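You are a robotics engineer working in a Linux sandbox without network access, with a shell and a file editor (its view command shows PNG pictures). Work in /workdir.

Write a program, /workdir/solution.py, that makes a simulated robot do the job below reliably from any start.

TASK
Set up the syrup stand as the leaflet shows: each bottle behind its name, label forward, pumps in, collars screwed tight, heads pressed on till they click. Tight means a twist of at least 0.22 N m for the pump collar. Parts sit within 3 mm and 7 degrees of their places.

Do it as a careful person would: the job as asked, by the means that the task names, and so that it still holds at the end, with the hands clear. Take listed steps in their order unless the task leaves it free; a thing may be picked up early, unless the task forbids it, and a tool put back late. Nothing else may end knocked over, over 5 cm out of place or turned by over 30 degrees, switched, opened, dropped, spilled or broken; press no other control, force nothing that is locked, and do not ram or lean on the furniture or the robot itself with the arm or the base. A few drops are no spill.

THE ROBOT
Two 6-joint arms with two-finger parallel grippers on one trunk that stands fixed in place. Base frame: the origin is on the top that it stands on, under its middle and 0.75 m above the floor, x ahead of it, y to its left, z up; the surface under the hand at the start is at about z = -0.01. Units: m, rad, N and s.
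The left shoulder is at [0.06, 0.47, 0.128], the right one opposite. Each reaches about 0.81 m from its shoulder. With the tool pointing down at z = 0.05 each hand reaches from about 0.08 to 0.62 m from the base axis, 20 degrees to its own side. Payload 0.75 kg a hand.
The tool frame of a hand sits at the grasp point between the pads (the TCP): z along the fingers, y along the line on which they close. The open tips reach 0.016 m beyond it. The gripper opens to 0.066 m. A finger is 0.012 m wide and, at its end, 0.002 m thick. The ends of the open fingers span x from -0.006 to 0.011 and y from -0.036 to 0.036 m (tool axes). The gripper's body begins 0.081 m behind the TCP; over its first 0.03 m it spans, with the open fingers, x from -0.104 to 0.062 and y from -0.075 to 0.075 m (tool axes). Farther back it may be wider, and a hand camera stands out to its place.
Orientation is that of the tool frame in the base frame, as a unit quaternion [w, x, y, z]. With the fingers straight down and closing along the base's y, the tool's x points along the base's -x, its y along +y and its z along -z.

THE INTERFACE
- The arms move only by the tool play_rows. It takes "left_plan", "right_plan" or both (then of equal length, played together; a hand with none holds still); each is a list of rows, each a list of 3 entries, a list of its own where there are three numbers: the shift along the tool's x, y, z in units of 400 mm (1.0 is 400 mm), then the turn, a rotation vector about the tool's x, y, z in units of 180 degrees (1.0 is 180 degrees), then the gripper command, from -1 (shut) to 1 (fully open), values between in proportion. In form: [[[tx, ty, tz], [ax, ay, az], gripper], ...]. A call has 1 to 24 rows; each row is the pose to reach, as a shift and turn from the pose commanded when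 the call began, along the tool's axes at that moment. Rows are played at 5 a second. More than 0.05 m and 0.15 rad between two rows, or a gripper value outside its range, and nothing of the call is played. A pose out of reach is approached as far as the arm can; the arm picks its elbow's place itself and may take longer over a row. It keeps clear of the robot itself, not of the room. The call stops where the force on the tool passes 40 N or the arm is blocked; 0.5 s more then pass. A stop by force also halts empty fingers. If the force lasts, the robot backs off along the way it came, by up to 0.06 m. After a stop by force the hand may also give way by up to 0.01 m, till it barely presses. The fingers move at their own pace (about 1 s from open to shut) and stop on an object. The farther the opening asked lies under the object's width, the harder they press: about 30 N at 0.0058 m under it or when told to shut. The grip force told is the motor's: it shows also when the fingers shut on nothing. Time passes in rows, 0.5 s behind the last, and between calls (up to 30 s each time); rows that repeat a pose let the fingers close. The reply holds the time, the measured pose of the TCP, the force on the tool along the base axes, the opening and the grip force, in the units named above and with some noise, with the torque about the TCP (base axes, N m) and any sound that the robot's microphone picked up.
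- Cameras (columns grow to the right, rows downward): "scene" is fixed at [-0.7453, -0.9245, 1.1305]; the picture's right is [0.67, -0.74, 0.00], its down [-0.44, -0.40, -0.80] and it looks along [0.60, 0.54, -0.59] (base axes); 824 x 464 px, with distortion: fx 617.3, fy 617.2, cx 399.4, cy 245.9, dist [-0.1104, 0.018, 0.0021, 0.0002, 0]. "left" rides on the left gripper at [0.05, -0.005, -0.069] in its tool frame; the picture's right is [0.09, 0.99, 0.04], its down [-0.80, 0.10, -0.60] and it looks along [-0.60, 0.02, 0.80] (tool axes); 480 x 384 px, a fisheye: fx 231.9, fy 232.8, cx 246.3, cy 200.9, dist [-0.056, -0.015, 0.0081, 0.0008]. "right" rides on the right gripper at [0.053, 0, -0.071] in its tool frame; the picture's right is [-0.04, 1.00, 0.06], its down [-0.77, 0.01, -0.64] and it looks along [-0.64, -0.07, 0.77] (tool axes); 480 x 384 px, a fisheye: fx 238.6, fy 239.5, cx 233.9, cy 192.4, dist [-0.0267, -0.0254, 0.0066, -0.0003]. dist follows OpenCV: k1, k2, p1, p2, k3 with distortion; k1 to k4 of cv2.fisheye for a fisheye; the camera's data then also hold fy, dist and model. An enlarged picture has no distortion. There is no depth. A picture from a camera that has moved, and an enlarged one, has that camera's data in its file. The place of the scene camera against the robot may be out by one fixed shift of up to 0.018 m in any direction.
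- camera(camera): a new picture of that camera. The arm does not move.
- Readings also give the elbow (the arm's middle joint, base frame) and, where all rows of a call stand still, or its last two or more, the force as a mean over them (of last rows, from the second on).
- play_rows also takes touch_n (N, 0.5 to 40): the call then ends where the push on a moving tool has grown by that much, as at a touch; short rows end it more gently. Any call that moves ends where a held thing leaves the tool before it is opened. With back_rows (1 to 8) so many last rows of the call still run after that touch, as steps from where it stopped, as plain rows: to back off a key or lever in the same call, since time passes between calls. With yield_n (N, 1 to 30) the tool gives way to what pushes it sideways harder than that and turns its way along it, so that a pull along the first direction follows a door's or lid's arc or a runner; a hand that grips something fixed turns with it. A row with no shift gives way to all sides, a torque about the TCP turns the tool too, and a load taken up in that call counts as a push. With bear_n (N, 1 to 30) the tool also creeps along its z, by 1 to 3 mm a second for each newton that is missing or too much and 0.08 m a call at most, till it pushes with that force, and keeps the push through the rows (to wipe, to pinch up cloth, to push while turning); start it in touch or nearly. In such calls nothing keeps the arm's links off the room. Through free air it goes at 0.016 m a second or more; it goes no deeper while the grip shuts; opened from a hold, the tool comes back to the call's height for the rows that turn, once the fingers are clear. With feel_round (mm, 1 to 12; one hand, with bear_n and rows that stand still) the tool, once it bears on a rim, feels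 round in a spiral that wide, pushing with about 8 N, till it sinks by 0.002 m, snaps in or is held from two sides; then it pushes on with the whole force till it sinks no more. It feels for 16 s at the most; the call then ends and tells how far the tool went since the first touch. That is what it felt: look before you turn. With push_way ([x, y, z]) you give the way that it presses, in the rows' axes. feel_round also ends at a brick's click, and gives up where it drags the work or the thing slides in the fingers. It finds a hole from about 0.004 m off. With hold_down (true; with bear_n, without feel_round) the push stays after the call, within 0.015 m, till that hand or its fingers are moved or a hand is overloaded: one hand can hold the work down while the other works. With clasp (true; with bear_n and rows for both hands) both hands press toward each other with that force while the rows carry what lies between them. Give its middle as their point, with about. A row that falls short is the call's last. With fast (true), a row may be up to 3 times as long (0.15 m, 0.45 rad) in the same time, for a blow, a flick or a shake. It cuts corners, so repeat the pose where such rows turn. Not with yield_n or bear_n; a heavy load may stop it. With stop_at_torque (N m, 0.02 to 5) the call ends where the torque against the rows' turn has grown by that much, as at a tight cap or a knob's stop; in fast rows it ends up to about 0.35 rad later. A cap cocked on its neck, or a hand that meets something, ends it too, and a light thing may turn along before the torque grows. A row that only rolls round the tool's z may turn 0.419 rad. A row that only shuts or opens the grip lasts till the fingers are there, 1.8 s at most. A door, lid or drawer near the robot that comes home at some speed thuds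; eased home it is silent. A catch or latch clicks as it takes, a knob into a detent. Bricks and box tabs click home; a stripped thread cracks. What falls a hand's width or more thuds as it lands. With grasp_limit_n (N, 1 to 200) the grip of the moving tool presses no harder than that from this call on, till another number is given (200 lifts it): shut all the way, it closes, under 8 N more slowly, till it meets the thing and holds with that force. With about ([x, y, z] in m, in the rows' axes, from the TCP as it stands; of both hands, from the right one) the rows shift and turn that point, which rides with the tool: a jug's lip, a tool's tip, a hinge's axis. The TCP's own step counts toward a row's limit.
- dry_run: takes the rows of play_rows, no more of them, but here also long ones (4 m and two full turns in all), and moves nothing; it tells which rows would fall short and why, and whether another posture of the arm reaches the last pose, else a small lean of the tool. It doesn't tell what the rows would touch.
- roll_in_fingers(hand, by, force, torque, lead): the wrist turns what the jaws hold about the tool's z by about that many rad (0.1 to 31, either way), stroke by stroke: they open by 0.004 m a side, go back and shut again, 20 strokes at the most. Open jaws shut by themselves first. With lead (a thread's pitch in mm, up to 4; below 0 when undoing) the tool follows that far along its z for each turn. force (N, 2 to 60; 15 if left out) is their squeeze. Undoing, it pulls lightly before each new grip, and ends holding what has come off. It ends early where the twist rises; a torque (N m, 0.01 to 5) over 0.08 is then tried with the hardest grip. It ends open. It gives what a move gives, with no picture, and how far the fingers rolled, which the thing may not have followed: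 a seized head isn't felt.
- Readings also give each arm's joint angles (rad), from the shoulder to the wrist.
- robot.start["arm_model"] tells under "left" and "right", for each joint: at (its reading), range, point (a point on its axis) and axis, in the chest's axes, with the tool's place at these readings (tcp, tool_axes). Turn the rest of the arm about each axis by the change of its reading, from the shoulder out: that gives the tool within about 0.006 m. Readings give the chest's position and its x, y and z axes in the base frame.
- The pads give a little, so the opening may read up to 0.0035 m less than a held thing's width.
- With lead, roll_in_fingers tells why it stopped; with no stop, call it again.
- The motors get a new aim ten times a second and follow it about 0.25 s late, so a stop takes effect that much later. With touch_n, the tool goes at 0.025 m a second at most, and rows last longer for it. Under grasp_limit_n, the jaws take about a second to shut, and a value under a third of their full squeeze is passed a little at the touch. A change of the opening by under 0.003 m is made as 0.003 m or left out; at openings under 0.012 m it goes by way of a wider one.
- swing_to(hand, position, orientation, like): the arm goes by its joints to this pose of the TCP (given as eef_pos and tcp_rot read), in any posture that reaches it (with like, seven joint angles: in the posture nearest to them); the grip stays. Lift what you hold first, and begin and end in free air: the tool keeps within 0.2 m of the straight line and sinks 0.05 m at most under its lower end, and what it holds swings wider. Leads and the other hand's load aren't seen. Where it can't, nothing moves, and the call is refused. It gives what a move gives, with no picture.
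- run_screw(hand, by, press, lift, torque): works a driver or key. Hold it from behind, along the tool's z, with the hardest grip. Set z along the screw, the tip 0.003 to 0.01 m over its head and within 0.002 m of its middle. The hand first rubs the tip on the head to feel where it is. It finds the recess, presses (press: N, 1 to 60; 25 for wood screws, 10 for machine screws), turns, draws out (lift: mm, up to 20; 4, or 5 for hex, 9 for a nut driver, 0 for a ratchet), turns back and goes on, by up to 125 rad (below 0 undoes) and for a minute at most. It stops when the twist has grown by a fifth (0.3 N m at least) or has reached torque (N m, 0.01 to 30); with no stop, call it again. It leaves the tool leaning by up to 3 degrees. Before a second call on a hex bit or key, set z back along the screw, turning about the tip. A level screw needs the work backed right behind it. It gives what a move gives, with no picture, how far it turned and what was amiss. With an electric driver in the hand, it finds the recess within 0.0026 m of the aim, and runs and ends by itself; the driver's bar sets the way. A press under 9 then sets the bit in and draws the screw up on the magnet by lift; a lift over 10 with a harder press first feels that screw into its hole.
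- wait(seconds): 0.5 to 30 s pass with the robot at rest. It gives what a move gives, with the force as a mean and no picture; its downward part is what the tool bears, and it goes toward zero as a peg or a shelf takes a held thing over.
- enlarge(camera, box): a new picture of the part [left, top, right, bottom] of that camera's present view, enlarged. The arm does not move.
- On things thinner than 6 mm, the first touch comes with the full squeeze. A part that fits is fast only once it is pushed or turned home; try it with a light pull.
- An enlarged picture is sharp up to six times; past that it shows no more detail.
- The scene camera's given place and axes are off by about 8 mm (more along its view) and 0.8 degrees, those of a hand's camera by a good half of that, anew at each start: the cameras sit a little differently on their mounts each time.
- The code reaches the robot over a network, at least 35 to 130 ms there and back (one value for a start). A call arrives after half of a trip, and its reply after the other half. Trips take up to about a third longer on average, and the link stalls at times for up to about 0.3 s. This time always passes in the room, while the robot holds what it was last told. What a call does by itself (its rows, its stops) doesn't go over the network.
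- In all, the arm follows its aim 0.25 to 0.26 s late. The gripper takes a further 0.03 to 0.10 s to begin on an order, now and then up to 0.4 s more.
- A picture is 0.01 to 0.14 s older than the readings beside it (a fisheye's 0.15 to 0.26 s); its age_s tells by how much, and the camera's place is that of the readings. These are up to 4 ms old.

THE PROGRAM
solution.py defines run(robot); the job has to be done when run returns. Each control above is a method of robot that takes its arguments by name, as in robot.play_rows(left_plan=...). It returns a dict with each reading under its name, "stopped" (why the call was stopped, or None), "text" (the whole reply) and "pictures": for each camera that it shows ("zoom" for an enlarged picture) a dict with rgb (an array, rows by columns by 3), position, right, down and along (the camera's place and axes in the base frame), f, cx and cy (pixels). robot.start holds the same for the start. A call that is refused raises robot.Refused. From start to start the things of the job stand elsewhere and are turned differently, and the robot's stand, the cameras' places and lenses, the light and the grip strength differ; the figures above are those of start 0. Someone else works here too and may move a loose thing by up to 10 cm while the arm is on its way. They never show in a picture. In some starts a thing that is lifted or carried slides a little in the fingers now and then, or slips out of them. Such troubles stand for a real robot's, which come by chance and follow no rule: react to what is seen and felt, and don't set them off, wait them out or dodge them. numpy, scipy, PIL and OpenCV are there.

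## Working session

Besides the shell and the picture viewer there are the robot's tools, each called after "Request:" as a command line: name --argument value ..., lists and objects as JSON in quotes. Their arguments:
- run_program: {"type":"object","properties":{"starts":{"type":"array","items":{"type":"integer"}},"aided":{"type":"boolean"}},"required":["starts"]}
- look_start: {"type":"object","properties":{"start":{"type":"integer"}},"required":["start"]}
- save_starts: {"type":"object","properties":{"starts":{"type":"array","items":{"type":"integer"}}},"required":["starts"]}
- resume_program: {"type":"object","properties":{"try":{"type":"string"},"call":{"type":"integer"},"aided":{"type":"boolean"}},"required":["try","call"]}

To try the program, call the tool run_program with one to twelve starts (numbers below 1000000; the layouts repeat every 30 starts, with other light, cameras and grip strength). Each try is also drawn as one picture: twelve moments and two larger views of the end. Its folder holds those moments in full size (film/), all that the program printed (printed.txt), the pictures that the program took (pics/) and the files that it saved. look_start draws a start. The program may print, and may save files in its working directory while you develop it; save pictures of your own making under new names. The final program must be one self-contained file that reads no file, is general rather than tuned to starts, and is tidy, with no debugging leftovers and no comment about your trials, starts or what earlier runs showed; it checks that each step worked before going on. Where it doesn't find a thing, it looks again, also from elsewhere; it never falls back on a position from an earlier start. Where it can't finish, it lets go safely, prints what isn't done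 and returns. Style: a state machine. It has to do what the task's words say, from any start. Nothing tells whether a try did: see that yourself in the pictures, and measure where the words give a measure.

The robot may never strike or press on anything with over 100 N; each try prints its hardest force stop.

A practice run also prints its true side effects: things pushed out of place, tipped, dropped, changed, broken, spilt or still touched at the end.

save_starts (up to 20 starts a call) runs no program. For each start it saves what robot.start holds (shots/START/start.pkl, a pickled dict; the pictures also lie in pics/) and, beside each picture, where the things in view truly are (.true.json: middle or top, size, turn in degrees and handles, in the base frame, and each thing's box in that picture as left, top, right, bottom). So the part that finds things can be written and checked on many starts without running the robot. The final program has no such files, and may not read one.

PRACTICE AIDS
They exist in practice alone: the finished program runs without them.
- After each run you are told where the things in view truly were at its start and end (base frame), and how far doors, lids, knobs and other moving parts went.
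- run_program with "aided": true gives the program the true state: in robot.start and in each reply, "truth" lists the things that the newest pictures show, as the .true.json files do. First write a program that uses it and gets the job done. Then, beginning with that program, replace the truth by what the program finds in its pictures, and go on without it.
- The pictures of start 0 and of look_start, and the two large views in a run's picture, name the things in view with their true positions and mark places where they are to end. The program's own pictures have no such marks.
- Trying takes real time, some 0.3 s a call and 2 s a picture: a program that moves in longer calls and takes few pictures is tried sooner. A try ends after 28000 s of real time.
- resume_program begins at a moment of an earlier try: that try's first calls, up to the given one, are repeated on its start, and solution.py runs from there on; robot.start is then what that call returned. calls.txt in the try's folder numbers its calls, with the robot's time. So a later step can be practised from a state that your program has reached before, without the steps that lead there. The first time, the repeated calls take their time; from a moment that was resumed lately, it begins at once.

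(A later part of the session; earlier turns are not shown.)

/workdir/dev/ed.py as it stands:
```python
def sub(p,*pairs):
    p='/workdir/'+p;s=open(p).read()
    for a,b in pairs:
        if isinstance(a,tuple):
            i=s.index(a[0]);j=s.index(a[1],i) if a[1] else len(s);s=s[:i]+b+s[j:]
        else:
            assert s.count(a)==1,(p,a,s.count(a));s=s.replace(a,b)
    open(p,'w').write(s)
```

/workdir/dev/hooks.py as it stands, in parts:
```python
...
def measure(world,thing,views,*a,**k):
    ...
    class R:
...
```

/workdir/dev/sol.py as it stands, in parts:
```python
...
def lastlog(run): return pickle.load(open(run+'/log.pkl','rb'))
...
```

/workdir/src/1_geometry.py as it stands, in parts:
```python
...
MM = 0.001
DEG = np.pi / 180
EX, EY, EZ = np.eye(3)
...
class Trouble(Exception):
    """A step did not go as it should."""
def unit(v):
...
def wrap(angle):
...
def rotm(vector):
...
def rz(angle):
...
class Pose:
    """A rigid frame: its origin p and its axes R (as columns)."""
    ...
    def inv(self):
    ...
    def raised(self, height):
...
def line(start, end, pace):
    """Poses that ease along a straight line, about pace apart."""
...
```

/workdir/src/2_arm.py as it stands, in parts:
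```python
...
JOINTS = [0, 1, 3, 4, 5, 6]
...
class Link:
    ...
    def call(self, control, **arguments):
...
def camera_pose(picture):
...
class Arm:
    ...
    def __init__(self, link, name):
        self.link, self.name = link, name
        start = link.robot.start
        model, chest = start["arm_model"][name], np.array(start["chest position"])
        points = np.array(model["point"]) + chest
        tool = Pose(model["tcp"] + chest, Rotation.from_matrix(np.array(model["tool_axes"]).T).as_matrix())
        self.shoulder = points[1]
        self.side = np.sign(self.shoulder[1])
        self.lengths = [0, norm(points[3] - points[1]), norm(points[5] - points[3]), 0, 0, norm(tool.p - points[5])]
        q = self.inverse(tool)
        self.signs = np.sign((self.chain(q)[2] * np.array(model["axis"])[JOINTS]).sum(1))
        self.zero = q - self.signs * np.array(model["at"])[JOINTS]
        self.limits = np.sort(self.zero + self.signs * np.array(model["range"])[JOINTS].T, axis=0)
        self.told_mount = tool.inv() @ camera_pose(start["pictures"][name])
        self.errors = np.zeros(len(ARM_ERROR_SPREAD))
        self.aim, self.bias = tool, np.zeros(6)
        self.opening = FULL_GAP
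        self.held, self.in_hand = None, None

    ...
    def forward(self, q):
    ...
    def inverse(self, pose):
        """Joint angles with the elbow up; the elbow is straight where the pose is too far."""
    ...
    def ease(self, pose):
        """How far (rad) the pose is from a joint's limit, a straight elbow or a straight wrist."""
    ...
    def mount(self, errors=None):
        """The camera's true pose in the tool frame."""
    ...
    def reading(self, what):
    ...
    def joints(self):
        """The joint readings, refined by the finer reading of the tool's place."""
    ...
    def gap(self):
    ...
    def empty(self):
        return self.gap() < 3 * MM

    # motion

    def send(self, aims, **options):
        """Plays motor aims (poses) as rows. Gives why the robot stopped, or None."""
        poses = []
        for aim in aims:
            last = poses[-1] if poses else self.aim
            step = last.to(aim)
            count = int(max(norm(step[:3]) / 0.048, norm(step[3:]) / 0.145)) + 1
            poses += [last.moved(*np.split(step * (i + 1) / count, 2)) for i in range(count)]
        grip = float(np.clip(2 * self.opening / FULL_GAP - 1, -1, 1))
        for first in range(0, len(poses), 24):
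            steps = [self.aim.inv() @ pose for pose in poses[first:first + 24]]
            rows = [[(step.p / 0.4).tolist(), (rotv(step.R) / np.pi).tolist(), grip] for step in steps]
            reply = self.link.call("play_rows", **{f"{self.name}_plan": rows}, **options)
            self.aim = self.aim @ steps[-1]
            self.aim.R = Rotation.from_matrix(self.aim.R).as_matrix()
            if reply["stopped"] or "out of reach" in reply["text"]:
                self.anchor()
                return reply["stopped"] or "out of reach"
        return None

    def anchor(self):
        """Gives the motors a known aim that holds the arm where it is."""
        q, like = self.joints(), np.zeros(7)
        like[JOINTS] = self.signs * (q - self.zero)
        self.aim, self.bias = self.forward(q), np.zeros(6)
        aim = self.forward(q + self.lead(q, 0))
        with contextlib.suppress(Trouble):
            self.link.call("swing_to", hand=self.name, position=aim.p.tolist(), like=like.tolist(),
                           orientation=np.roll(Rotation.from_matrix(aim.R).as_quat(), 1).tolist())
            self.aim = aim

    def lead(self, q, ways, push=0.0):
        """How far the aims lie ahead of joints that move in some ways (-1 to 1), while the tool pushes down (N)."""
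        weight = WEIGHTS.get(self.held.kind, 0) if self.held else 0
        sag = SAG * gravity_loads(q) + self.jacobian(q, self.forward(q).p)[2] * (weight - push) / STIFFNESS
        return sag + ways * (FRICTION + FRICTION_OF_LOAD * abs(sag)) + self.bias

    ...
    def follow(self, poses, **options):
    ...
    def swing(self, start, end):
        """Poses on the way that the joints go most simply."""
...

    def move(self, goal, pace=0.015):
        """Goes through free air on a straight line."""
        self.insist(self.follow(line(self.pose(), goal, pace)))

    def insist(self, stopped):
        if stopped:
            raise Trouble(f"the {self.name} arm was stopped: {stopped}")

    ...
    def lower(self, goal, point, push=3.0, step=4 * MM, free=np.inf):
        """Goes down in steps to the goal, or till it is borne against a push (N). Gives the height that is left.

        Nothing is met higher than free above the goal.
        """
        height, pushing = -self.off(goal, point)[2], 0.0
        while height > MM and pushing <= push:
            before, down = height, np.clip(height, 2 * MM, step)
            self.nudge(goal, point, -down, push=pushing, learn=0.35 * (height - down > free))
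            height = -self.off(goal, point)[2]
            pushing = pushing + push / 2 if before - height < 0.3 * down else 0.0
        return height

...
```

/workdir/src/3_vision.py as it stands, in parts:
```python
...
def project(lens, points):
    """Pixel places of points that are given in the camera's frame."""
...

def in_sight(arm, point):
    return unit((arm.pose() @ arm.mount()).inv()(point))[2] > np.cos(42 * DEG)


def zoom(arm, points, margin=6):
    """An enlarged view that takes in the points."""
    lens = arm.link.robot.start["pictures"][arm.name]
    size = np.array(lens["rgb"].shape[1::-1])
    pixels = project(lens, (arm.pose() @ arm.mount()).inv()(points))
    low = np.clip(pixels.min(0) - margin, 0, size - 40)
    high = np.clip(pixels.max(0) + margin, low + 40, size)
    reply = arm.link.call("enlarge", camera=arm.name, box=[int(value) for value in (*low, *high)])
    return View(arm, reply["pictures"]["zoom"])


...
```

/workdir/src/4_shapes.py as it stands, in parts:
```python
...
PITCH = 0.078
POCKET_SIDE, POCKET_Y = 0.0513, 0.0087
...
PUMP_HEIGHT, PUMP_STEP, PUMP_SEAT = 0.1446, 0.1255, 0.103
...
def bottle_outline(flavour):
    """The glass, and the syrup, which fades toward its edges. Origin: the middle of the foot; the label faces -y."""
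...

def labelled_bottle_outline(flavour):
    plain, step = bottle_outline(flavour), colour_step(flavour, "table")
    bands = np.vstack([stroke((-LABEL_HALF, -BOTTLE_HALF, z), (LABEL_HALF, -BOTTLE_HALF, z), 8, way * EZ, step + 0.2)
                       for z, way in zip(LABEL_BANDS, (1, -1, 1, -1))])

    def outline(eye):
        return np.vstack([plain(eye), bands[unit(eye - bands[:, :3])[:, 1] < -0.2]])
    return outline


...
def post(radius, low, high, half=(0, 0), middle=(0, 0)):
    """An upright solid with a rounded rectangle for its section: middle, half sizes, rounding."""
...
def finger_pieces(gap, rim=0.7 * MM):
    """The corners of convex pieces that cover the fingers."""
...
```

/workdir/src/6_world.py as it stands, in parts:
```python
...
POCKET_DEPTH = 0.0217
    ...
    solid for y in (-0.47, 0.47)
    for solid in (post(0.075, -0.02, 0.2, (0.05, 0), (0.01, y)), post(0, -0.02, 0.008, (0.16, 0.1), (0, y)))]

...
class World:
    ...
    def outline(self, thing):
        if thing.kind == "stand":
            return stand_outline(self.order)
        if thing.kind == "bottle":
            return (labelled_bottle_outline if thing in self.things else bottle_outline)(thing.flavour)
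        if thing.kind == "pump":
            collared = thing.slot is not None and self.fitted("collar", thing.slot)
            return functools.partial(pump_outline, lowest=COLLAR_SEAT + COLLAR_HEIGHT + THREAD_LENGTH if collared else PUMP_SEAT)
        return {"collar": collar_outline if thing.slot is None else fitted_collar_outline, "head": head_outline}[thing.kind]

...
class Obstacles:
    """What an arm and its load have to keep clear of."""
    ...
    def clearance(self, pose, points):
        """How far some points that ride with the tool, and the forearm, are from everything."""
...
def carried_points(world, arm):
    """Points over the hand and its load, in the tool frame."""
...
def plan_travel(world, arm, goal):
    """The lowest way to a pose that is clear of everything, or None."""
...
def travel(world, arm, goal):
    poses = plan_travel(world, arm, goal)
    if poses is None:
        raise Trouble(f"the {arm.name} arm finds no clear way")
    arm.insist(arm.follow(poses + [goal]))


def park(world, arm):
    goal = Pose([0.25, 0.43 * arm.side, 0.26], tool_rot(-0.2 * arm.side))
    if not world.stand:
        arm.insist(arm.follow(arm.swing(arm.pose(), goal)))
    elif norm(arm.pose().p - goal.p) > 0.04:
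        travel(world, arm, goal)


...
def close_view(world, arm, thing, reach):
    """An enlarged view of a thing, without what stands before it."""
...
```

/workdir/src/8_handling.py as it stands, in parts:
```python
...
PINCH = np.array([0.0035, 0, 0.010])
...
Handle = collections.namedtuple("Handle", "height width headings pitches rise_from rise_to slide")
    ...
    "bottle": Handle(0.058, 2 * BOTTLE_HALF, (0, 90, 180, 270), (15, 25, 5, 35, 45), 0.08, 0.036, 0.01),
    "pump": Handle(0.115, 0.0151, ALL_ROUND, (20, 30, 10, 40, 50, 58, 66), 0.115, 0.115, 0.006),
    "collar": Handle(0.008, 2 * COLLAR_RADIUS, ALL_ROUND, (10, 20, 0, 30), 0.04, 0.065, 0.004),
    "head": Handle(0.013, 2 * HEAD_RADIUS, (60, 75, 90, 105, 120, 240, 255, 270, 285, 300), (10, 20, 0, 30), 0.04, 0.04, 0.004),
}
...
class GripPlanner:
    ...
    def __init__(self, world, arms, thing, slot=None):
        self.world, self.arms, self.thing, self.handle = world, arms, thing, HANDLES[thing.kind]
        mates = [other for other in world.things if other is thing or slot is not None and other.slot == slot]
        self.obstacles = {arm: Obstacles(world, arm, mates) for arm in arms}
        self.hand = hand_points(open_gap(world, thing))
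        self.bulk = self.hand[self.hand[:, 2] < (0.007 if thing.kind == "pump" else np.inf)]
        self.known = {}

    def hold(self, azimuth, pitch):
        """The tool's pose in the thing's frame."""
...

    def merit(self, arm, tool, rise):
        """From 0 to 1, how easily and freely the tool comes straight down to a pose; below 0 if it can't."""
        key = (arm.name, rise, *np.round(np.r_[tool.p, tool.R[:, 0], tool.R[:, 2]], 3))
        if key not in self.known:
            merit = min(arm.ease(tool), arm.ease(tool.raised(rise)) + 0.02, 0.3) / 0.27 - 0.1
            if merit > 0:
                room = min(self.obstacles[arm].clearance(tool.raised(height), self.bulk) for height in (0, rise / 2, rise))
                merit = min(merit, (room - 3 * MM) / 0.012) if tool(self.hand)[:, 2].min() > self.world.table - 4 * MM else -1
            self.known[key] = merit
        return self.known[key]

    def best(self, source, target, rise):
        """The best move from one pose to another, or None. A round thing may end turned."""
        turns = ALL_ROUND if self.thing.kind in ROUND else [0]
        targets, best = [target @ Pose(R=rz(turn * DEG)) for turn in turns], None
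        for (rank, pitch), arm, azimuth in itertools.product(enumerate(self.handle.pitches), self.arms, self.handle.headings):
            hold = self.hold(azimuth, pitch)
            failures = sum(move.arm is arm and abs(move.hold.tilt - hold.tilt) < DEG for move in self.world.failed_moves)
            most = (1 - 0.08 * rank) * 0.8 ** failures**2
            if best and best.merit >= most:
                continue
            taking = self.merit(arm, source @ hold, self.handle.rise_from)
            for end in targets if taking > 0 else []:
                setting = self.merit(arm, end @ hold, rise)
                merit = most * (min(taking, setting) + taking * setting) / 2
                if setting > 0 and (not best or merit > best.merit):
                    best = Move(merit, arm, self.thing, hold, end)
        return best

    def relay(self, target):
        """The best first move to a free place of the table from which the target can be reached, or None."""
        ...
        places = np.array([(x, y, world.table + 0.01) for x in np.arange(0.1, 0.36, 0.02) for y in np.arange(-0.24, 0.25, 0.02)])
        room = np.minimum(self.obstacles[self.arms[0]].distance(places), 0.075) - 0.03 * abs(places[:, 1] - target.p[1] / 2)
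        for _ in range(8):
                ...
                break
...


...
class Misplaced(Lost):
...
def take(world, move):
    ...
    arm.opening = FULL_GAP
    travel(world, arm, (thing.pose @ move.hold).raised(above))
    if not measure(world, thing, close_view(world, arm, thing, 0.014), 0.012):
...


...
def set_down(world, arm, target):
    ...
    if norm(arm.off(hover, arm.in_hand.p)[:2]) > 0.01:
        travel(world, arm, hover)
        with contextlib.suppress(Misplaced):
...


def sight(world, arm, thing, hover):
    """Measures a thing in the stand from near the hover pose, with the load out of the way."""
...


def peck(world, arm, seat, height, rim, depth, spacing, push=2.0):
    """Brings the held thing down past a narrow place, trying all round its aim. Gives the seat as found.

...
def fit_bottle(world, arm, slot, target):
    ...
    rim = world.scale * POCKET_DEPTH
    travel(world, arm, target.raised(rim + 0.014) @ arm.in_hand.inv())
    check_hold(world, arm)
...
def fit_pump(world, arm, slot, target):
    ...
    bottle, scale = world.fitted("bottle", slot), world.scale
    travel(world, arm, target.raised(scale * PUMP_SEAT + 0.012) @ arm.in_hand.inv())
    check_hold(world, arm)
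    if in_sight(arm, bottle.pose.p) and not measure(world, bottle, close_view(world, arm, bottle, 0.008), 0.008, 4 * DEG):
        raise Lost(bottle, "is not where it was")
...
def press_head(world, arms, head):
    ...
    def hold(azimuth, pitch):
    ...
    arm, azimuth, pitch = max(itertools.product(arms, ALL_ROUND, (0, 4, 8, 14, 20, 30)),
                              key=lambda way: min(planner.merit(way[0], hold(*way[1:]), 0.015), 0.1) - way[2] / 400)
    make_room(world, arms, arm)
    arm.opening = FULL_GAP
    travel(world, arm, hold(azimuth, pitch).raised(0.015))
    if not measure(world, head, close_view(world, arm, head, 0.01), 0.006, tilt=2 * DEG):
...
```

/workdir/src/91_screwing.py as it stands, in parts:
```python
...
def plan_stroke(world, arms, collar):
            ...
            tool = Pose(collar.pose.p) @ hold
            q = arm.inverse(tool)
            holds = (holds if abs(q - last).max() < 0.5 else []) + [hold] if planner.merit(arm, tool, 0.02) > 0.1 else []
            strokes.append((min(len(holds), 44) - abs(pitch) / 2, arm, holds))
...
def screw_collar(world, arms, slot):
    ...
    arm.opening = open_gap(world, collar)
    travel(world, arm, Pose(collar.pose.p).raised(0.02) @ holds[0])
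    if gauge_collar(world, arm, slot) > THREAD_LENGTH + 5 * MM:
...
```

```bash
cd /workdir && grep -E "lower .* 29\.\]" runs/032_*/out.txt | ./sq 170;  python3 tmp/d1.py 032_start36 739 749 | ./sq; cat > tmp/fin.py <<'EOF'
"""final state of runs against nominal places, from the last truth of each thing"""
import sys;sys.path.insert(0,'/workdir/dev')
from sol import *
for run in sorted(sum((glob.glob('runs/'+a+'*') for a in sys.argv[1:]),[])):
    L=lastlog(run);T={};
    for l in L:
        for t in l[2].get('truth') or []:
            if t['name']=='syrup stand': S=t
    k=S['size'][0]/.246;P=Pose(S['centre'],rz(S['yaw']*DEG));o=[]
    for l in L:
        for t in l[2].get('truth') or []:
            kind=[w for w in('bottle','syrup pump','collar','head') if w in t['name']]
            c=np.array(t['centre'])+(rz(t['yaw']*DEG)@[0,.0145*k,0] if kind==['head'] else 0);x,y,z=P.inv()(c);s=int(round(x/k/PITCH))
            if kind and abs(y)<.03 and abs(s)<2: T[kind[0][-4:],s]=(round((x-s*k*PITCH)*1e3),round((y-k*POCKET_Y)*1e3),round(z/k*1e3),round(wrap((t['yaw']-S['yaw'])*DEG)/DEG) if kind[0] in('head','bottle') else '',t['tilt'])
    print(run[5:],' '.join(kk+' '+' '.join(','.join(map(str,T.get((kk,s),'-'))) for s in(-1,0,1)) for kk in('ttle','llar','head')))
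EOF
python3 tmp/fin.py 032 031_start30
```

```text
runs/032_start38/out.txt:[642] lower 11 left 3.5 [-2.8 -1.3 -3.5 -.6 1.2 -.4] [-4. -3. 29.] ([.203, -.289, .009], -114.0, 0, [-.001, .019])
739 .0 .5 want [2 40 -45] got [5 22 -35] aim-q [-21 30 -24] dz -12.9 -9.0 [0 -2 2]
740 .0 .35 want [3 8 0] got [3 0 0] aim-q [-19 20 -16] dz -4.4 -1.7 [-2 3 0]
741 .0 .35 want [0 1 9] got [0 -1 8] aim-q [-38 11 -13] dz -.3 .0 [0 1 -2]
742 .0 .5 want [11 43 -60] got [10 30 -56] aim-q [-18 25 -21] dz -18.8 -13.8 [0 -1 2]
743 .0 .35 want [10 16 -12] got [7 14 -20] aim-q [-16 14 -9] dz -10.5 -8.0 [1 -1 2]
744 .0 .35 want [2 3 6] got [0 2 1] aim-q [-15 13 -5] dz -2.4 -.5 [0 -2 2]
745 .0 .35 want [0 0 8] got [0 -1 10] aim-q [-32 8 -10] dz -.3 -.0 [1 -2 -1]
746 .0 .35 want [0 0 0] got [0 -7 3] aim-q [-32 13 -15] dz -.0 2.3 [-2 6 -1]
748 .0 .5 want [-20 -34 53] got [-14 -47 54] aim-q [-52 10 -12] dz 21.1 21.7 [2 -6 -1]
[-1.19 -.55 .72 .06 1.25 -.52] [. 1.06 1.02 .06 .15 .] [. -23.78 -10.16 .45 -.15 .]
031_start30 ttle -2,0,53,-2,0 -1,0,53,-2,0 1,1,53,-2,0 llar -2,0,108,,0 -1,0,108,,0 1,1,108,,0 head -2,0,154,0,0 0,0,154,-3,1 1,0,154,0,0
032_start34 ttle -1,0,53,-2,0 1,-2,53,-1,0 0,-1,53,-2,0 llar -1,0,109,,0 1,-2,109,,0 0,-1,109,,0 head 0,0,154,-1,0 1,-2,154,-3,3 1,-1,154,1,1
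032_start35 ttle -1,0,52,-1,0 1,-1,52,1,0 0,1,52,-2,0 llar -1,0,109,,0 1,-1,108,,0 0,1,109,,0 head -1,0,154,4,2 1,0,154,1,2 1,0,155,-3,2
032_start36 ttle 0,-2,52,0,0 -1,-1,52,0,0 0,-1,52,0,0 llar 0,-2,109,,0 -1,-1,109,,0 0,-1,109,,0 head 0,-2,155,0,1 -2,-1,154,0,0 0,-1,154,2,3
032_start37 ttle -1,-1,53,-1,0 1,0,53,-1,0 1,1,53,0,0 llar -1,-1,109,,0 1,0,109,,0 1,1,109,,0 head -2,0,154,2,0 1,0,154,0,0 0,1,154,0,0
032_start38 ttle -1,-1,52,-1,0 0,0,52,-2,0 2,0,52,-2,0 llar -1,-1,109,,0 0,0,109,,0 2,0,109,,0 head -1,-1,155,3,3 -1,-1,154,-1,2 2,0,155,1,1
032_start39 ttle 1,1,53,0,0 -1,0,53,0,0 - llar - - - head - - -
032_start40 ttle -1,0,53,0,0 0,0,53,-1,0 2,-1,53,0,0 llar -1,0,108,,0 0,0,108,,0 2,-1,108,,0 head -1,0,153,1,1 0,-1,153,0,1 2,0,153,1,0
032_start41 ttle -1,-1,53,0,0 0,0,53,-2,0 1,1,53,-2,0 llar -1,-1,109,,0 0,0,109,,0 1,1,109,,0 head -1,-1,155,1,0 -1,0,155,1,0 2,0,155,0,1
032_start42 ttle -1,0,53,-1,0 0,0,53,-2,0 1,0,53,-1,0 llar -1,0,108,,0 0,0,108,,0 1,0,108,,0 head -2,0,154,1,1 0,0,155,0,1 0,0,154,1,0
032_start43 ttle -1,1,52,-1,0 1,-1,52,0,0 1,-1,52,-1,0 llar -1,1,109,,0 1,-1,109,,0 1,-1,109,,0 head -2,1,155,1,1 0,0,155,0,1 1,-1,154,1,3
```

```bash
cd /workdir && python3 - <<'EOF'
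import sys;sys.path.insert(0,'dev')
from ed import sub
sub('src/2_arm.py',
('''        self.told_mount = tool.inv() @ camera_pose(start["pictures"][name])
''','''        self.lens = start["pictures"][name]
        self.told_mount = tool.inv() @ camera_pose(self.lens)
'''),
('''        return self.gap() < 3 * MM
''','''        return self.gap() < 3 * MM

    def support(self):
        """The upward force on the tool; friction makes up to 7 N of it."""
        return self.reading("contact_force")[2]
'''),
('''                self.anchor()
                return reply''','''                self.aim = self.forward(self.joints())
                self.anchor()
                return reply'''),
(('        """Gives the motors a known aim','    def lead('),'''        """Gives the motors a known aim that holds the arm where it is: rows are relative, and their sum drifts."""
        q, like = self.joints(), np.zeros(7)
        like[JOINTS], self.bias = self.signs * (q - self.zero), np.zeros(6)
        aim = self.forward(q + self.lead(q, 0))
        with contextlib.suppress(Trouble):
            self.link.call("swing_to", hand=self.name, position=aim.p.tolist(), like=like.tolist(),
                           orientation=np.roll(Rotation.from_matrix(aim.R).as_quat(), 1).tolist())
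            self.aim = aim

'''),
(('    def move(self, goal','    def insist('),'''    def glide(self, poses):
        """Goes through free air."""
        self.insist(self.follow(poses) or self.support() > 13 and "it rests on something")

    def move(self, goal, pace=0.015):
        self.glide(line(self.pose(), goal, pace))

'''),
('''        while height > MM and pushing <= push:
''','''        while height > MM and self.support() < push + 14 and pushing <= push + 4 * (self.support() < 5):
'''))
sub('src/3_vision.py',
(('def in_sight(','    pixels = project(lens, (arm.pose()'),'''def in_sight(arm, pose, point):
    return unit((pose @ arm.mount()).inv()(point))[2] > np.cos(42 * DEG)


def zoom(arm, points, margin=6):
    """An enlarged view that takes in the points."""
    size = np.array(arm.lens["rgb"].shape[1::-1])
'''),('project(lens, (arm.pose()','project(arm.lens, (arm.pose()'))
sub('src/4_shapes.py',
('def labelled_bottle_outline(flavour):\n','def labelled_bottle_outline(flavour, lowest=0.0):\n'),
('''        return np.vstack([plain(eye), bands[unit(eye - bands[:, :3])[:, 1] < -0.2]])
''','''        edges = np.vstack([plain(eye), bands[unit(eye - bands[:, :3])[:, 1] < -0.2]])
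        return edges[edges[:, 2] >= lowest]
'''))
sub('src/6_world.py',
('post(0, -0.02, 0.008, (0.16, 0.1), (0, y))','post(0.008, -0.02, 0.08, (0.16, 0.1), (0, y))'),
('''        if thing.kind == "bottle":
            return (labelled_bottle_outline if thing in self.things else bottle_outline)(thing.flavour)
''','''        if thing.kind == "bottle" and thing in self.things:
            return labelled_bottle_outline(thing.flavour, 0 if thing.slot is None else POCKET_DEPTH)
        if thing.kind == "bottle":
            return bottle_outline(thing.flavour)
'''),
('''    arm.insist(arm.follow(poses + [goal]))
''','''    arm.glide(poses + [goal])


def approach(world, arm, goal):
    """Travels to where fine work begins."""
    travel(world, arm, goal)
    arm.anchor()
'''),('arm.insist(arm.follow(arm.swing(arm.pose(), goal)))','arm.glide(arm.swing(arm.pose(), goal))'))
sub('src/8_handling.py',
('Handle(0.115, 0.0151','Handle(0.1175, 0.0151'),
('(10, 20, 0, 30), 0.04, 0.04, 0.004)','(10, 20, 0, 30), 0.04, 0.04, 0.0055)'),
('''        self.obstacles = {arm: Obstacles(world, arm, mates) for arm in arms}
''','''        self.at_source, self.at_target = ({arm: Obstacles(world, arm, without) for arm in arms} for without in ([thing], mates))
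'''),
(('    def merit(self','    def best('),'''    def merit(self, obstacles, tool, rise):
        """From 0 to 1, how easily and freely the tool comes straight down to a pose; below 0 if it can't."""
        arm, key = obstacles.arm, (obstacles, rise, *np.round(np.r_[tool.p, tool.R[:, 0], tool.R[:, 2]], 3))
        if key not in self.known:
            merit = min(arm.ease(tool), arm.ease(tool.raised(rise)) + 0.02, 0.3) / 0.27 - 0.1
            if merit > 0:
                room = min(obstacles.clearance(tool.raised(height), self.bulk) for height in (0, rise / 2, rise))
                merit = min(merit, (room - 3 * MM) / 0.012) if tool(self.hand)[:, 2].min() > self.world.table - 4 * MM else -1
            self.known[key] = merit
        return self.known[key]

'''),
('self.merit(arm, source @ hold','self.merit(self.at_source[arm], source @ hold'),
('self.merit(arm, end @ hold','self.merit(self.at_target[arm], end @ hold'),
('self.obstacles[self.arms[0]].distance','self.at_source[self.arms[0]].distance'),
('planner.merit(way[0], hold','planner.merit(planner.at_target[way[0]], hold'),
('    travel(world, arm, (thing.pose @ move.hold)','    approach(world, arm, (thing.pose @ move.hold)'),
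('        travel(world, arm, hover)','        approach(world, arm, hover)'),
('    travel(world, arm, target.raised(rim','    approach(world, arm, target.raised(rim'),
('    travel(world, arm, target.raised(scale','    approach(world, arm, target.raised(scale'),
('    travel(world, arm, hold(azimuth','    approach(world, arm, hold(azimuth'),
('in_sight(arm, bottle.pose.p)','in_sight(arm, arm.pose(), bottle.pose.p)'),
(('def sight(','def peck('),'''def sight(world, arm, pump, hover):
    """Measures a pump in the stand from near the hover pose, looking past the fingers and their load."""
    marks = pump.pose(world.scale * np.outer((PUMP_STEP - 0.01, PUMP_HEIGHT), EZ))
    bodies = finger_pieces(arm.gap()) + [arm.in_hand(body) for body in world.bodies(arm.held.kind)]
    screens = [cv2.convexHull(project(arm.lens, arm.mount().inv()(body)).astype(np.float32)) for body in bodies]
    obstacles, points = Obstacles(world, arm), carried_points(world, arm)
    for tip, ahead, aside, up in sorted(itertools.product(range(5), range(4), range(-2, 3), range(4)), key=norm):
        pose = hover @ Pose(PINCH, rotm(-EY * tip * 8 * DEG)) @ Pose(0.015 * np.array([-ahead, aside, 0]) - PINCH)
        pose = pose.raised(0.02 * up + 0.002 * tip)
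        pixels = project(arm.lens, (pose @ arm.mount()).inv()(marks))
        margin = min(-cv2.pointPolygonTest(screen, tuple(pixel), True) for screen in screens for pixel in pixels)
        if (margin > 0.15 * arm.lens["f"] and in_sight(arm, pose, marks[0]) and arm.ease(pose) > 0
                and obstacles.clearance(pose, points) > 3 * MM and plan_travel(world, arm, pose)):
            approach(world, arm, pose)
            return measure(world, pump, close_view(world, arm, pump, 0.012), 0.01, tilt=DEG)
    raise Trouble(f"the pump can't be seen past the {arm.held}")


'''))
sub('src/91_screwing.py',('planner.merit(arm, tool, 0.02) > 0.1 else []','free else []'),
('''            q = arm.inverse(tool)
''','''            q, free = arm.inverse(tool), planner.merit(planner.at_target[arm], tool, 0.02) > 0.1
'''),('    travel(world, arm, Pose(collar','    approach(world, arm, Pose(collar'))
EOF
grep -n "relay" src/8_handling.py; cat tmp/t3.py
```

```text
62:    def relay(self, target):
95:        relays = filter(None, (planner.relay(seat) for planner, seat in pairs if kind != "pump"))
96:        moves += [move._replace(merit=move.merit / 4) for move in itertools.islice(relays, 1)]
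import sys,time; sys.path.insert(0,'dev')
from mock import *
D=pickle.load(open('dev/layouts.pkl','rb'))
def mkworld(n):
    w=World();T=D[n];s=[t for t in T if t['name']=='syrup stand']
    if not s: return
    s=s[0];w.stand=Thing('stand',Pose(np.r_[s['centre'][:2],s['foot_top_z'][1]],rz(s['yaw']*DEG)));w.things=[w.stand];w.order=FLAVOURS;tb=w.table
    for t in T:
        P=Pose(np.r_[t['centre'][:2],tb],rz(t['yaw']*DEG));m=t['name']
        if 'bottle' in m: w.things.append(Thing('bottle',P,m.split()[0]))
        if m=='syrup pump': w.things.append(Thing('pump',P.raised(.011)))
        if m=='pump collar': w.things.append(Thing('collar',P))
        if m=='pump holder': w.things.append(Thing('holder',P))
        if m=='pump head': w.things.append(Thing('head',P@Pose([0,.0145,0])))
    return w
if __name__=='__main__':
  for n in range(30):
    w=mkworld(n)
    if not w: continue
    m=Mock(n);o=[];t0=time.time()
    for kind,h in(('bottle',0),('pump',.013),('collar',.104),('head',.149)):
        o.append('|')
        for slot in (2,1,0) if kind=='bottle' else (0,1,2):
            tg=w.pocket(slot).raised(h);C=[t for t in w.loose(kind) if t.flavour in(None,FLAVOURS[slot])];r=''
            G=[GripPlanner(w,m.arms,t,slot) for t in C];M=[x for x in(g.best(g.thing.pose,tg,g.handle.rise_to) for g in G) if x]
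            if not M and kind!='pump':
                x=G[0].relay(tg);r='R'
                if x: x.thing.pose=x.target;M=[G[0].best(x.target,tg,G[0].handle.rise_to)];r+=f'{x.merit:.1f}'
            if not M: o.append('FAIL');continue
            x=max(M,key=lambda x:x.merit);x.thing.pose,x.thing.slot=x.target,slot
            o.append(f"{r}{x.arm.name[0]}{tool_angles(x.hold.R)[1]/DEG:.0f}:{x.merit:.1f}")
    print(n,*o,round(time.time()-t0),flush=True)
```

```bash
cd /workdir && wc -l src/* && cat src/92_job.py
```

```text
  122 src/1_geometry.py
  296 src/2_arm.py
  242 src/3_vision.py
  245 src/4_shapes.py
   65 src/5_spotting.py
  327 src/6_world.py
  144 src/7_finding.py
  330 src/8_handling.py
  100 src/91_screwing.py
  177 src/92_job.py
 2048 total


# ------------------------------------------------------------- state machine

# The leaflet's steps, each with the order in which the slots are best filled.
STEPS = {"bottle": (2, 1, 0), "pump": (0, 1, 2), "collar": (0, 1, 2), "head": (0, 1, 2)}
MOST_SETBACKS = 6


class Job:
    """Each state is a method that does one step, checks it and gives the next state. Any trouble leads to recover."""

    def __init__(self, robot):
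        self.link, self.world = Link(robot), World()
        self.arms = [Arm(self.link, name) for name in ("left", "right")]
        self.calibrated = False
        self.tours = [SURVEY, np.add(SURVEY, 0.04)]
        self.move = self.part = self.trouble = None
        self.setbacks = 0

    def run(self):
        state = self.calibrate
        while state:
            try:
                state = state()
            except Trouble as trouble:
                self.trouble, self.setbacks = trouble, self.setbacks + 1
                state = self.recover if self.setbacks <= MOST_SETBACKS else self.finish

    def calibrate(self):
        for arm in self.arms:
            arm.anchor()
        for arm in self.arms:
            park(self.world, arm)
        Calibration(self.world, self.arms).run()
        self.calibrated = True
        return self.choose

    def choose(self):
        world = self.world
        if not self.calibrated:
            return self.calibrate
        if any(arm.held for arm in self.arms):
            return self.place
        if self.tours and any(world.missing(kind) for kind in STEPS):
            return self.search
        for kind, slots in STEPS.items():
            parts = {slot: world.fitted(kind, slot) for slot in slots}
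            for self.part in parts.values():
                if self.part and not self.part.done:
                    return {"collar": self.screw, "head": self.press}.get(kind, self.check)
            if not all(parts.values()):
                self.move = choose_move(world, self.arms, kind, [slot for slot in slots if not parts[slot]])
                return self.take
        return self.finish

    def search(self):
        survey(self.world, self.arms, self.tours.pop(0))
        return self.choose

    def take(self):
        make_room(self.world, self.arms, self.move.arm)
        take(self.world, self.move)
        return self.place

    def place(self):
        _, arm, thing, _, target, slot = self.move
        make_room(self.world, self.arms, arm)
        if slot is None:
            set_down(self.world, arm, target)
        else:
            fit = {"bottle": fit_bottle, "pump": fit_pump, "collar": fit_collar, "head": fit_head}[thing.kind]
            seat = self.world.seat(thing.kind, slot)
            fit(self.world, arm, slot, Pose(seat.p, target.R) if thing.kind in ROUND else seat)
        thing.slot = slot
        let_go(self.world, arm)
        return self.choose

    def screw(self):
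        screw_collar(self.world, self.arms, self.part.slot)
        return self.accept

    def press(self):
        world, head = self.world, self.part
        seat = world.seat("head", head.slot)
        if not self.link.clicked():
            head.pose = seat.raised(HEAD_SOCKET / 2)
            self.move = self.move._replace(arm=press_head(world, self.arms, head))
        if not self.link.clicked():
            raise Trouble("the head doesn't click")
        head.pose = seat
        return self.check

    def check(self):
        world, part = self.world, self.part
        if not (measure(world, part, close_view(world, self.move.arm, part, 0.01), 0.008) or inspect(world, self.arms, part)):
            raise Lost(part, "is not seen in its place")
        off = world.seat(part.kind, part.slot).to(part.pose)
        if norm(off[:2]) > 5 * MM or abs(off[2]) > 6 * MM or part.kind not in ROUND and abs(off[5]) > 6 * DEG:
            raise Misplaced(part, "doesn't sit right")
        return self.accept

    def put_back(self):
        arm = self.move.arm
        make_room(self.world, self.arms, arm)
        set_down(self.world, arm, arm.held.home)
        let_go(self.world, arm)
        return self.choose

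    def accept(self):
        self.part.done, self.setbacks = True, 0
        self.world.failed_moves.clear()
        return self.choose

    def recover(self):
        world, thing = self.world, getattr(self.trouble, "thing", None)
        world.failed_moves += filter(None, [self.move])
        lost = None if isinstance(self.trouble, Misplaced) else thing
        for arm in self.arms:
            if arm.held and (arm.empty() or "left the tool" in str(self.trouble)):
                arm.grip(0)
            if arm.held and arm.empty():
                arm.held.pose = arm.pose() @ arm.in_hand
                lost, arm.held = arm.held, None
        if lost and lost.slot is None and lost is not world.stand:
            self.forget(lost)
        held = next((arm.held for arm in self.arms if arm.held), None)
        if held and held is thing and norm((held.pose.p - held.home.p)[:2]) < 0.01:
            return self.put_back
        for arm in self.arms:
            withdraw(world, arm)
        if lost in world.things:
            refind_stand(world, self.arms)
            if lost is not world.stand and not inspect(world, self.arms, lost) and not lost.done:
                self.forget(lost)
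        elif thing and thing.kind != "head":
            thing.slot = None
        return self.put_back if held and (held is thing or self.setbacks % 3 == 0) else self.choose

    def forget(self, lost):
        """Strikes a thing from the world, so that it is sought: where it was, round about, and then everywhere."""
        gone = [lost]
        if lost.kind == "pump" and lost.slot is None:
            gone = self.world.loose("pump") + self.world.loose("holder")
        self.world.things = [thing for thing in self.world.things if thing not in gone]
        place = lost.pose.p[:2]
        self.tours = [[place], place + ring(0.09, 0, ANY_STEP, 5)[:, :2], SURVEY]

    def finish(self):
        world = self.world
        for arm in self.arms:
            with contextlib.suppress(Trouble):
                withdraw(world, arm)
                if arm.held:
                    self.put_back()
            with contextlib.suppress(Trouble):
                park(world, arm)
        undone = [f"{kind} {slot + 1}" for kind, slot in itertools.product(STEPS, range(3))
                  if not (world.fitted(kind, slot) and world.fitted(kind, slot).done)]
        print(f"Not done: {', '.join(undone)}. Last trouble: {self.trouble}." if undone else "The syrup stand is set up.")


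def withdraw(world, arm):
    """Frees an empty hand, and draws the hand straight up till it and its load are clear."""
    if not arm.held and arm.opening < FULL_GAP:
        arm.relax()
        arm.grip(min(max(arm.gap() + 0.012, arm.opening), FULL_GAP))
    start, obstacles, points = arm.pose(), Obstacles(world, arm), carried_points(world, arm)
    for rise in np.arange(0, 0.16, 0.01):
        if obstacles.clearance(arm.drawn_in(start.raised(rise)), points) > 0.012:
            break
    if rise:
        arm.insist(arm.follow([arm.drawn_in(pose) for pose in line(start, start.raised(rise), 0.008)]))


def run(robot):
    Job(robot).run()
```

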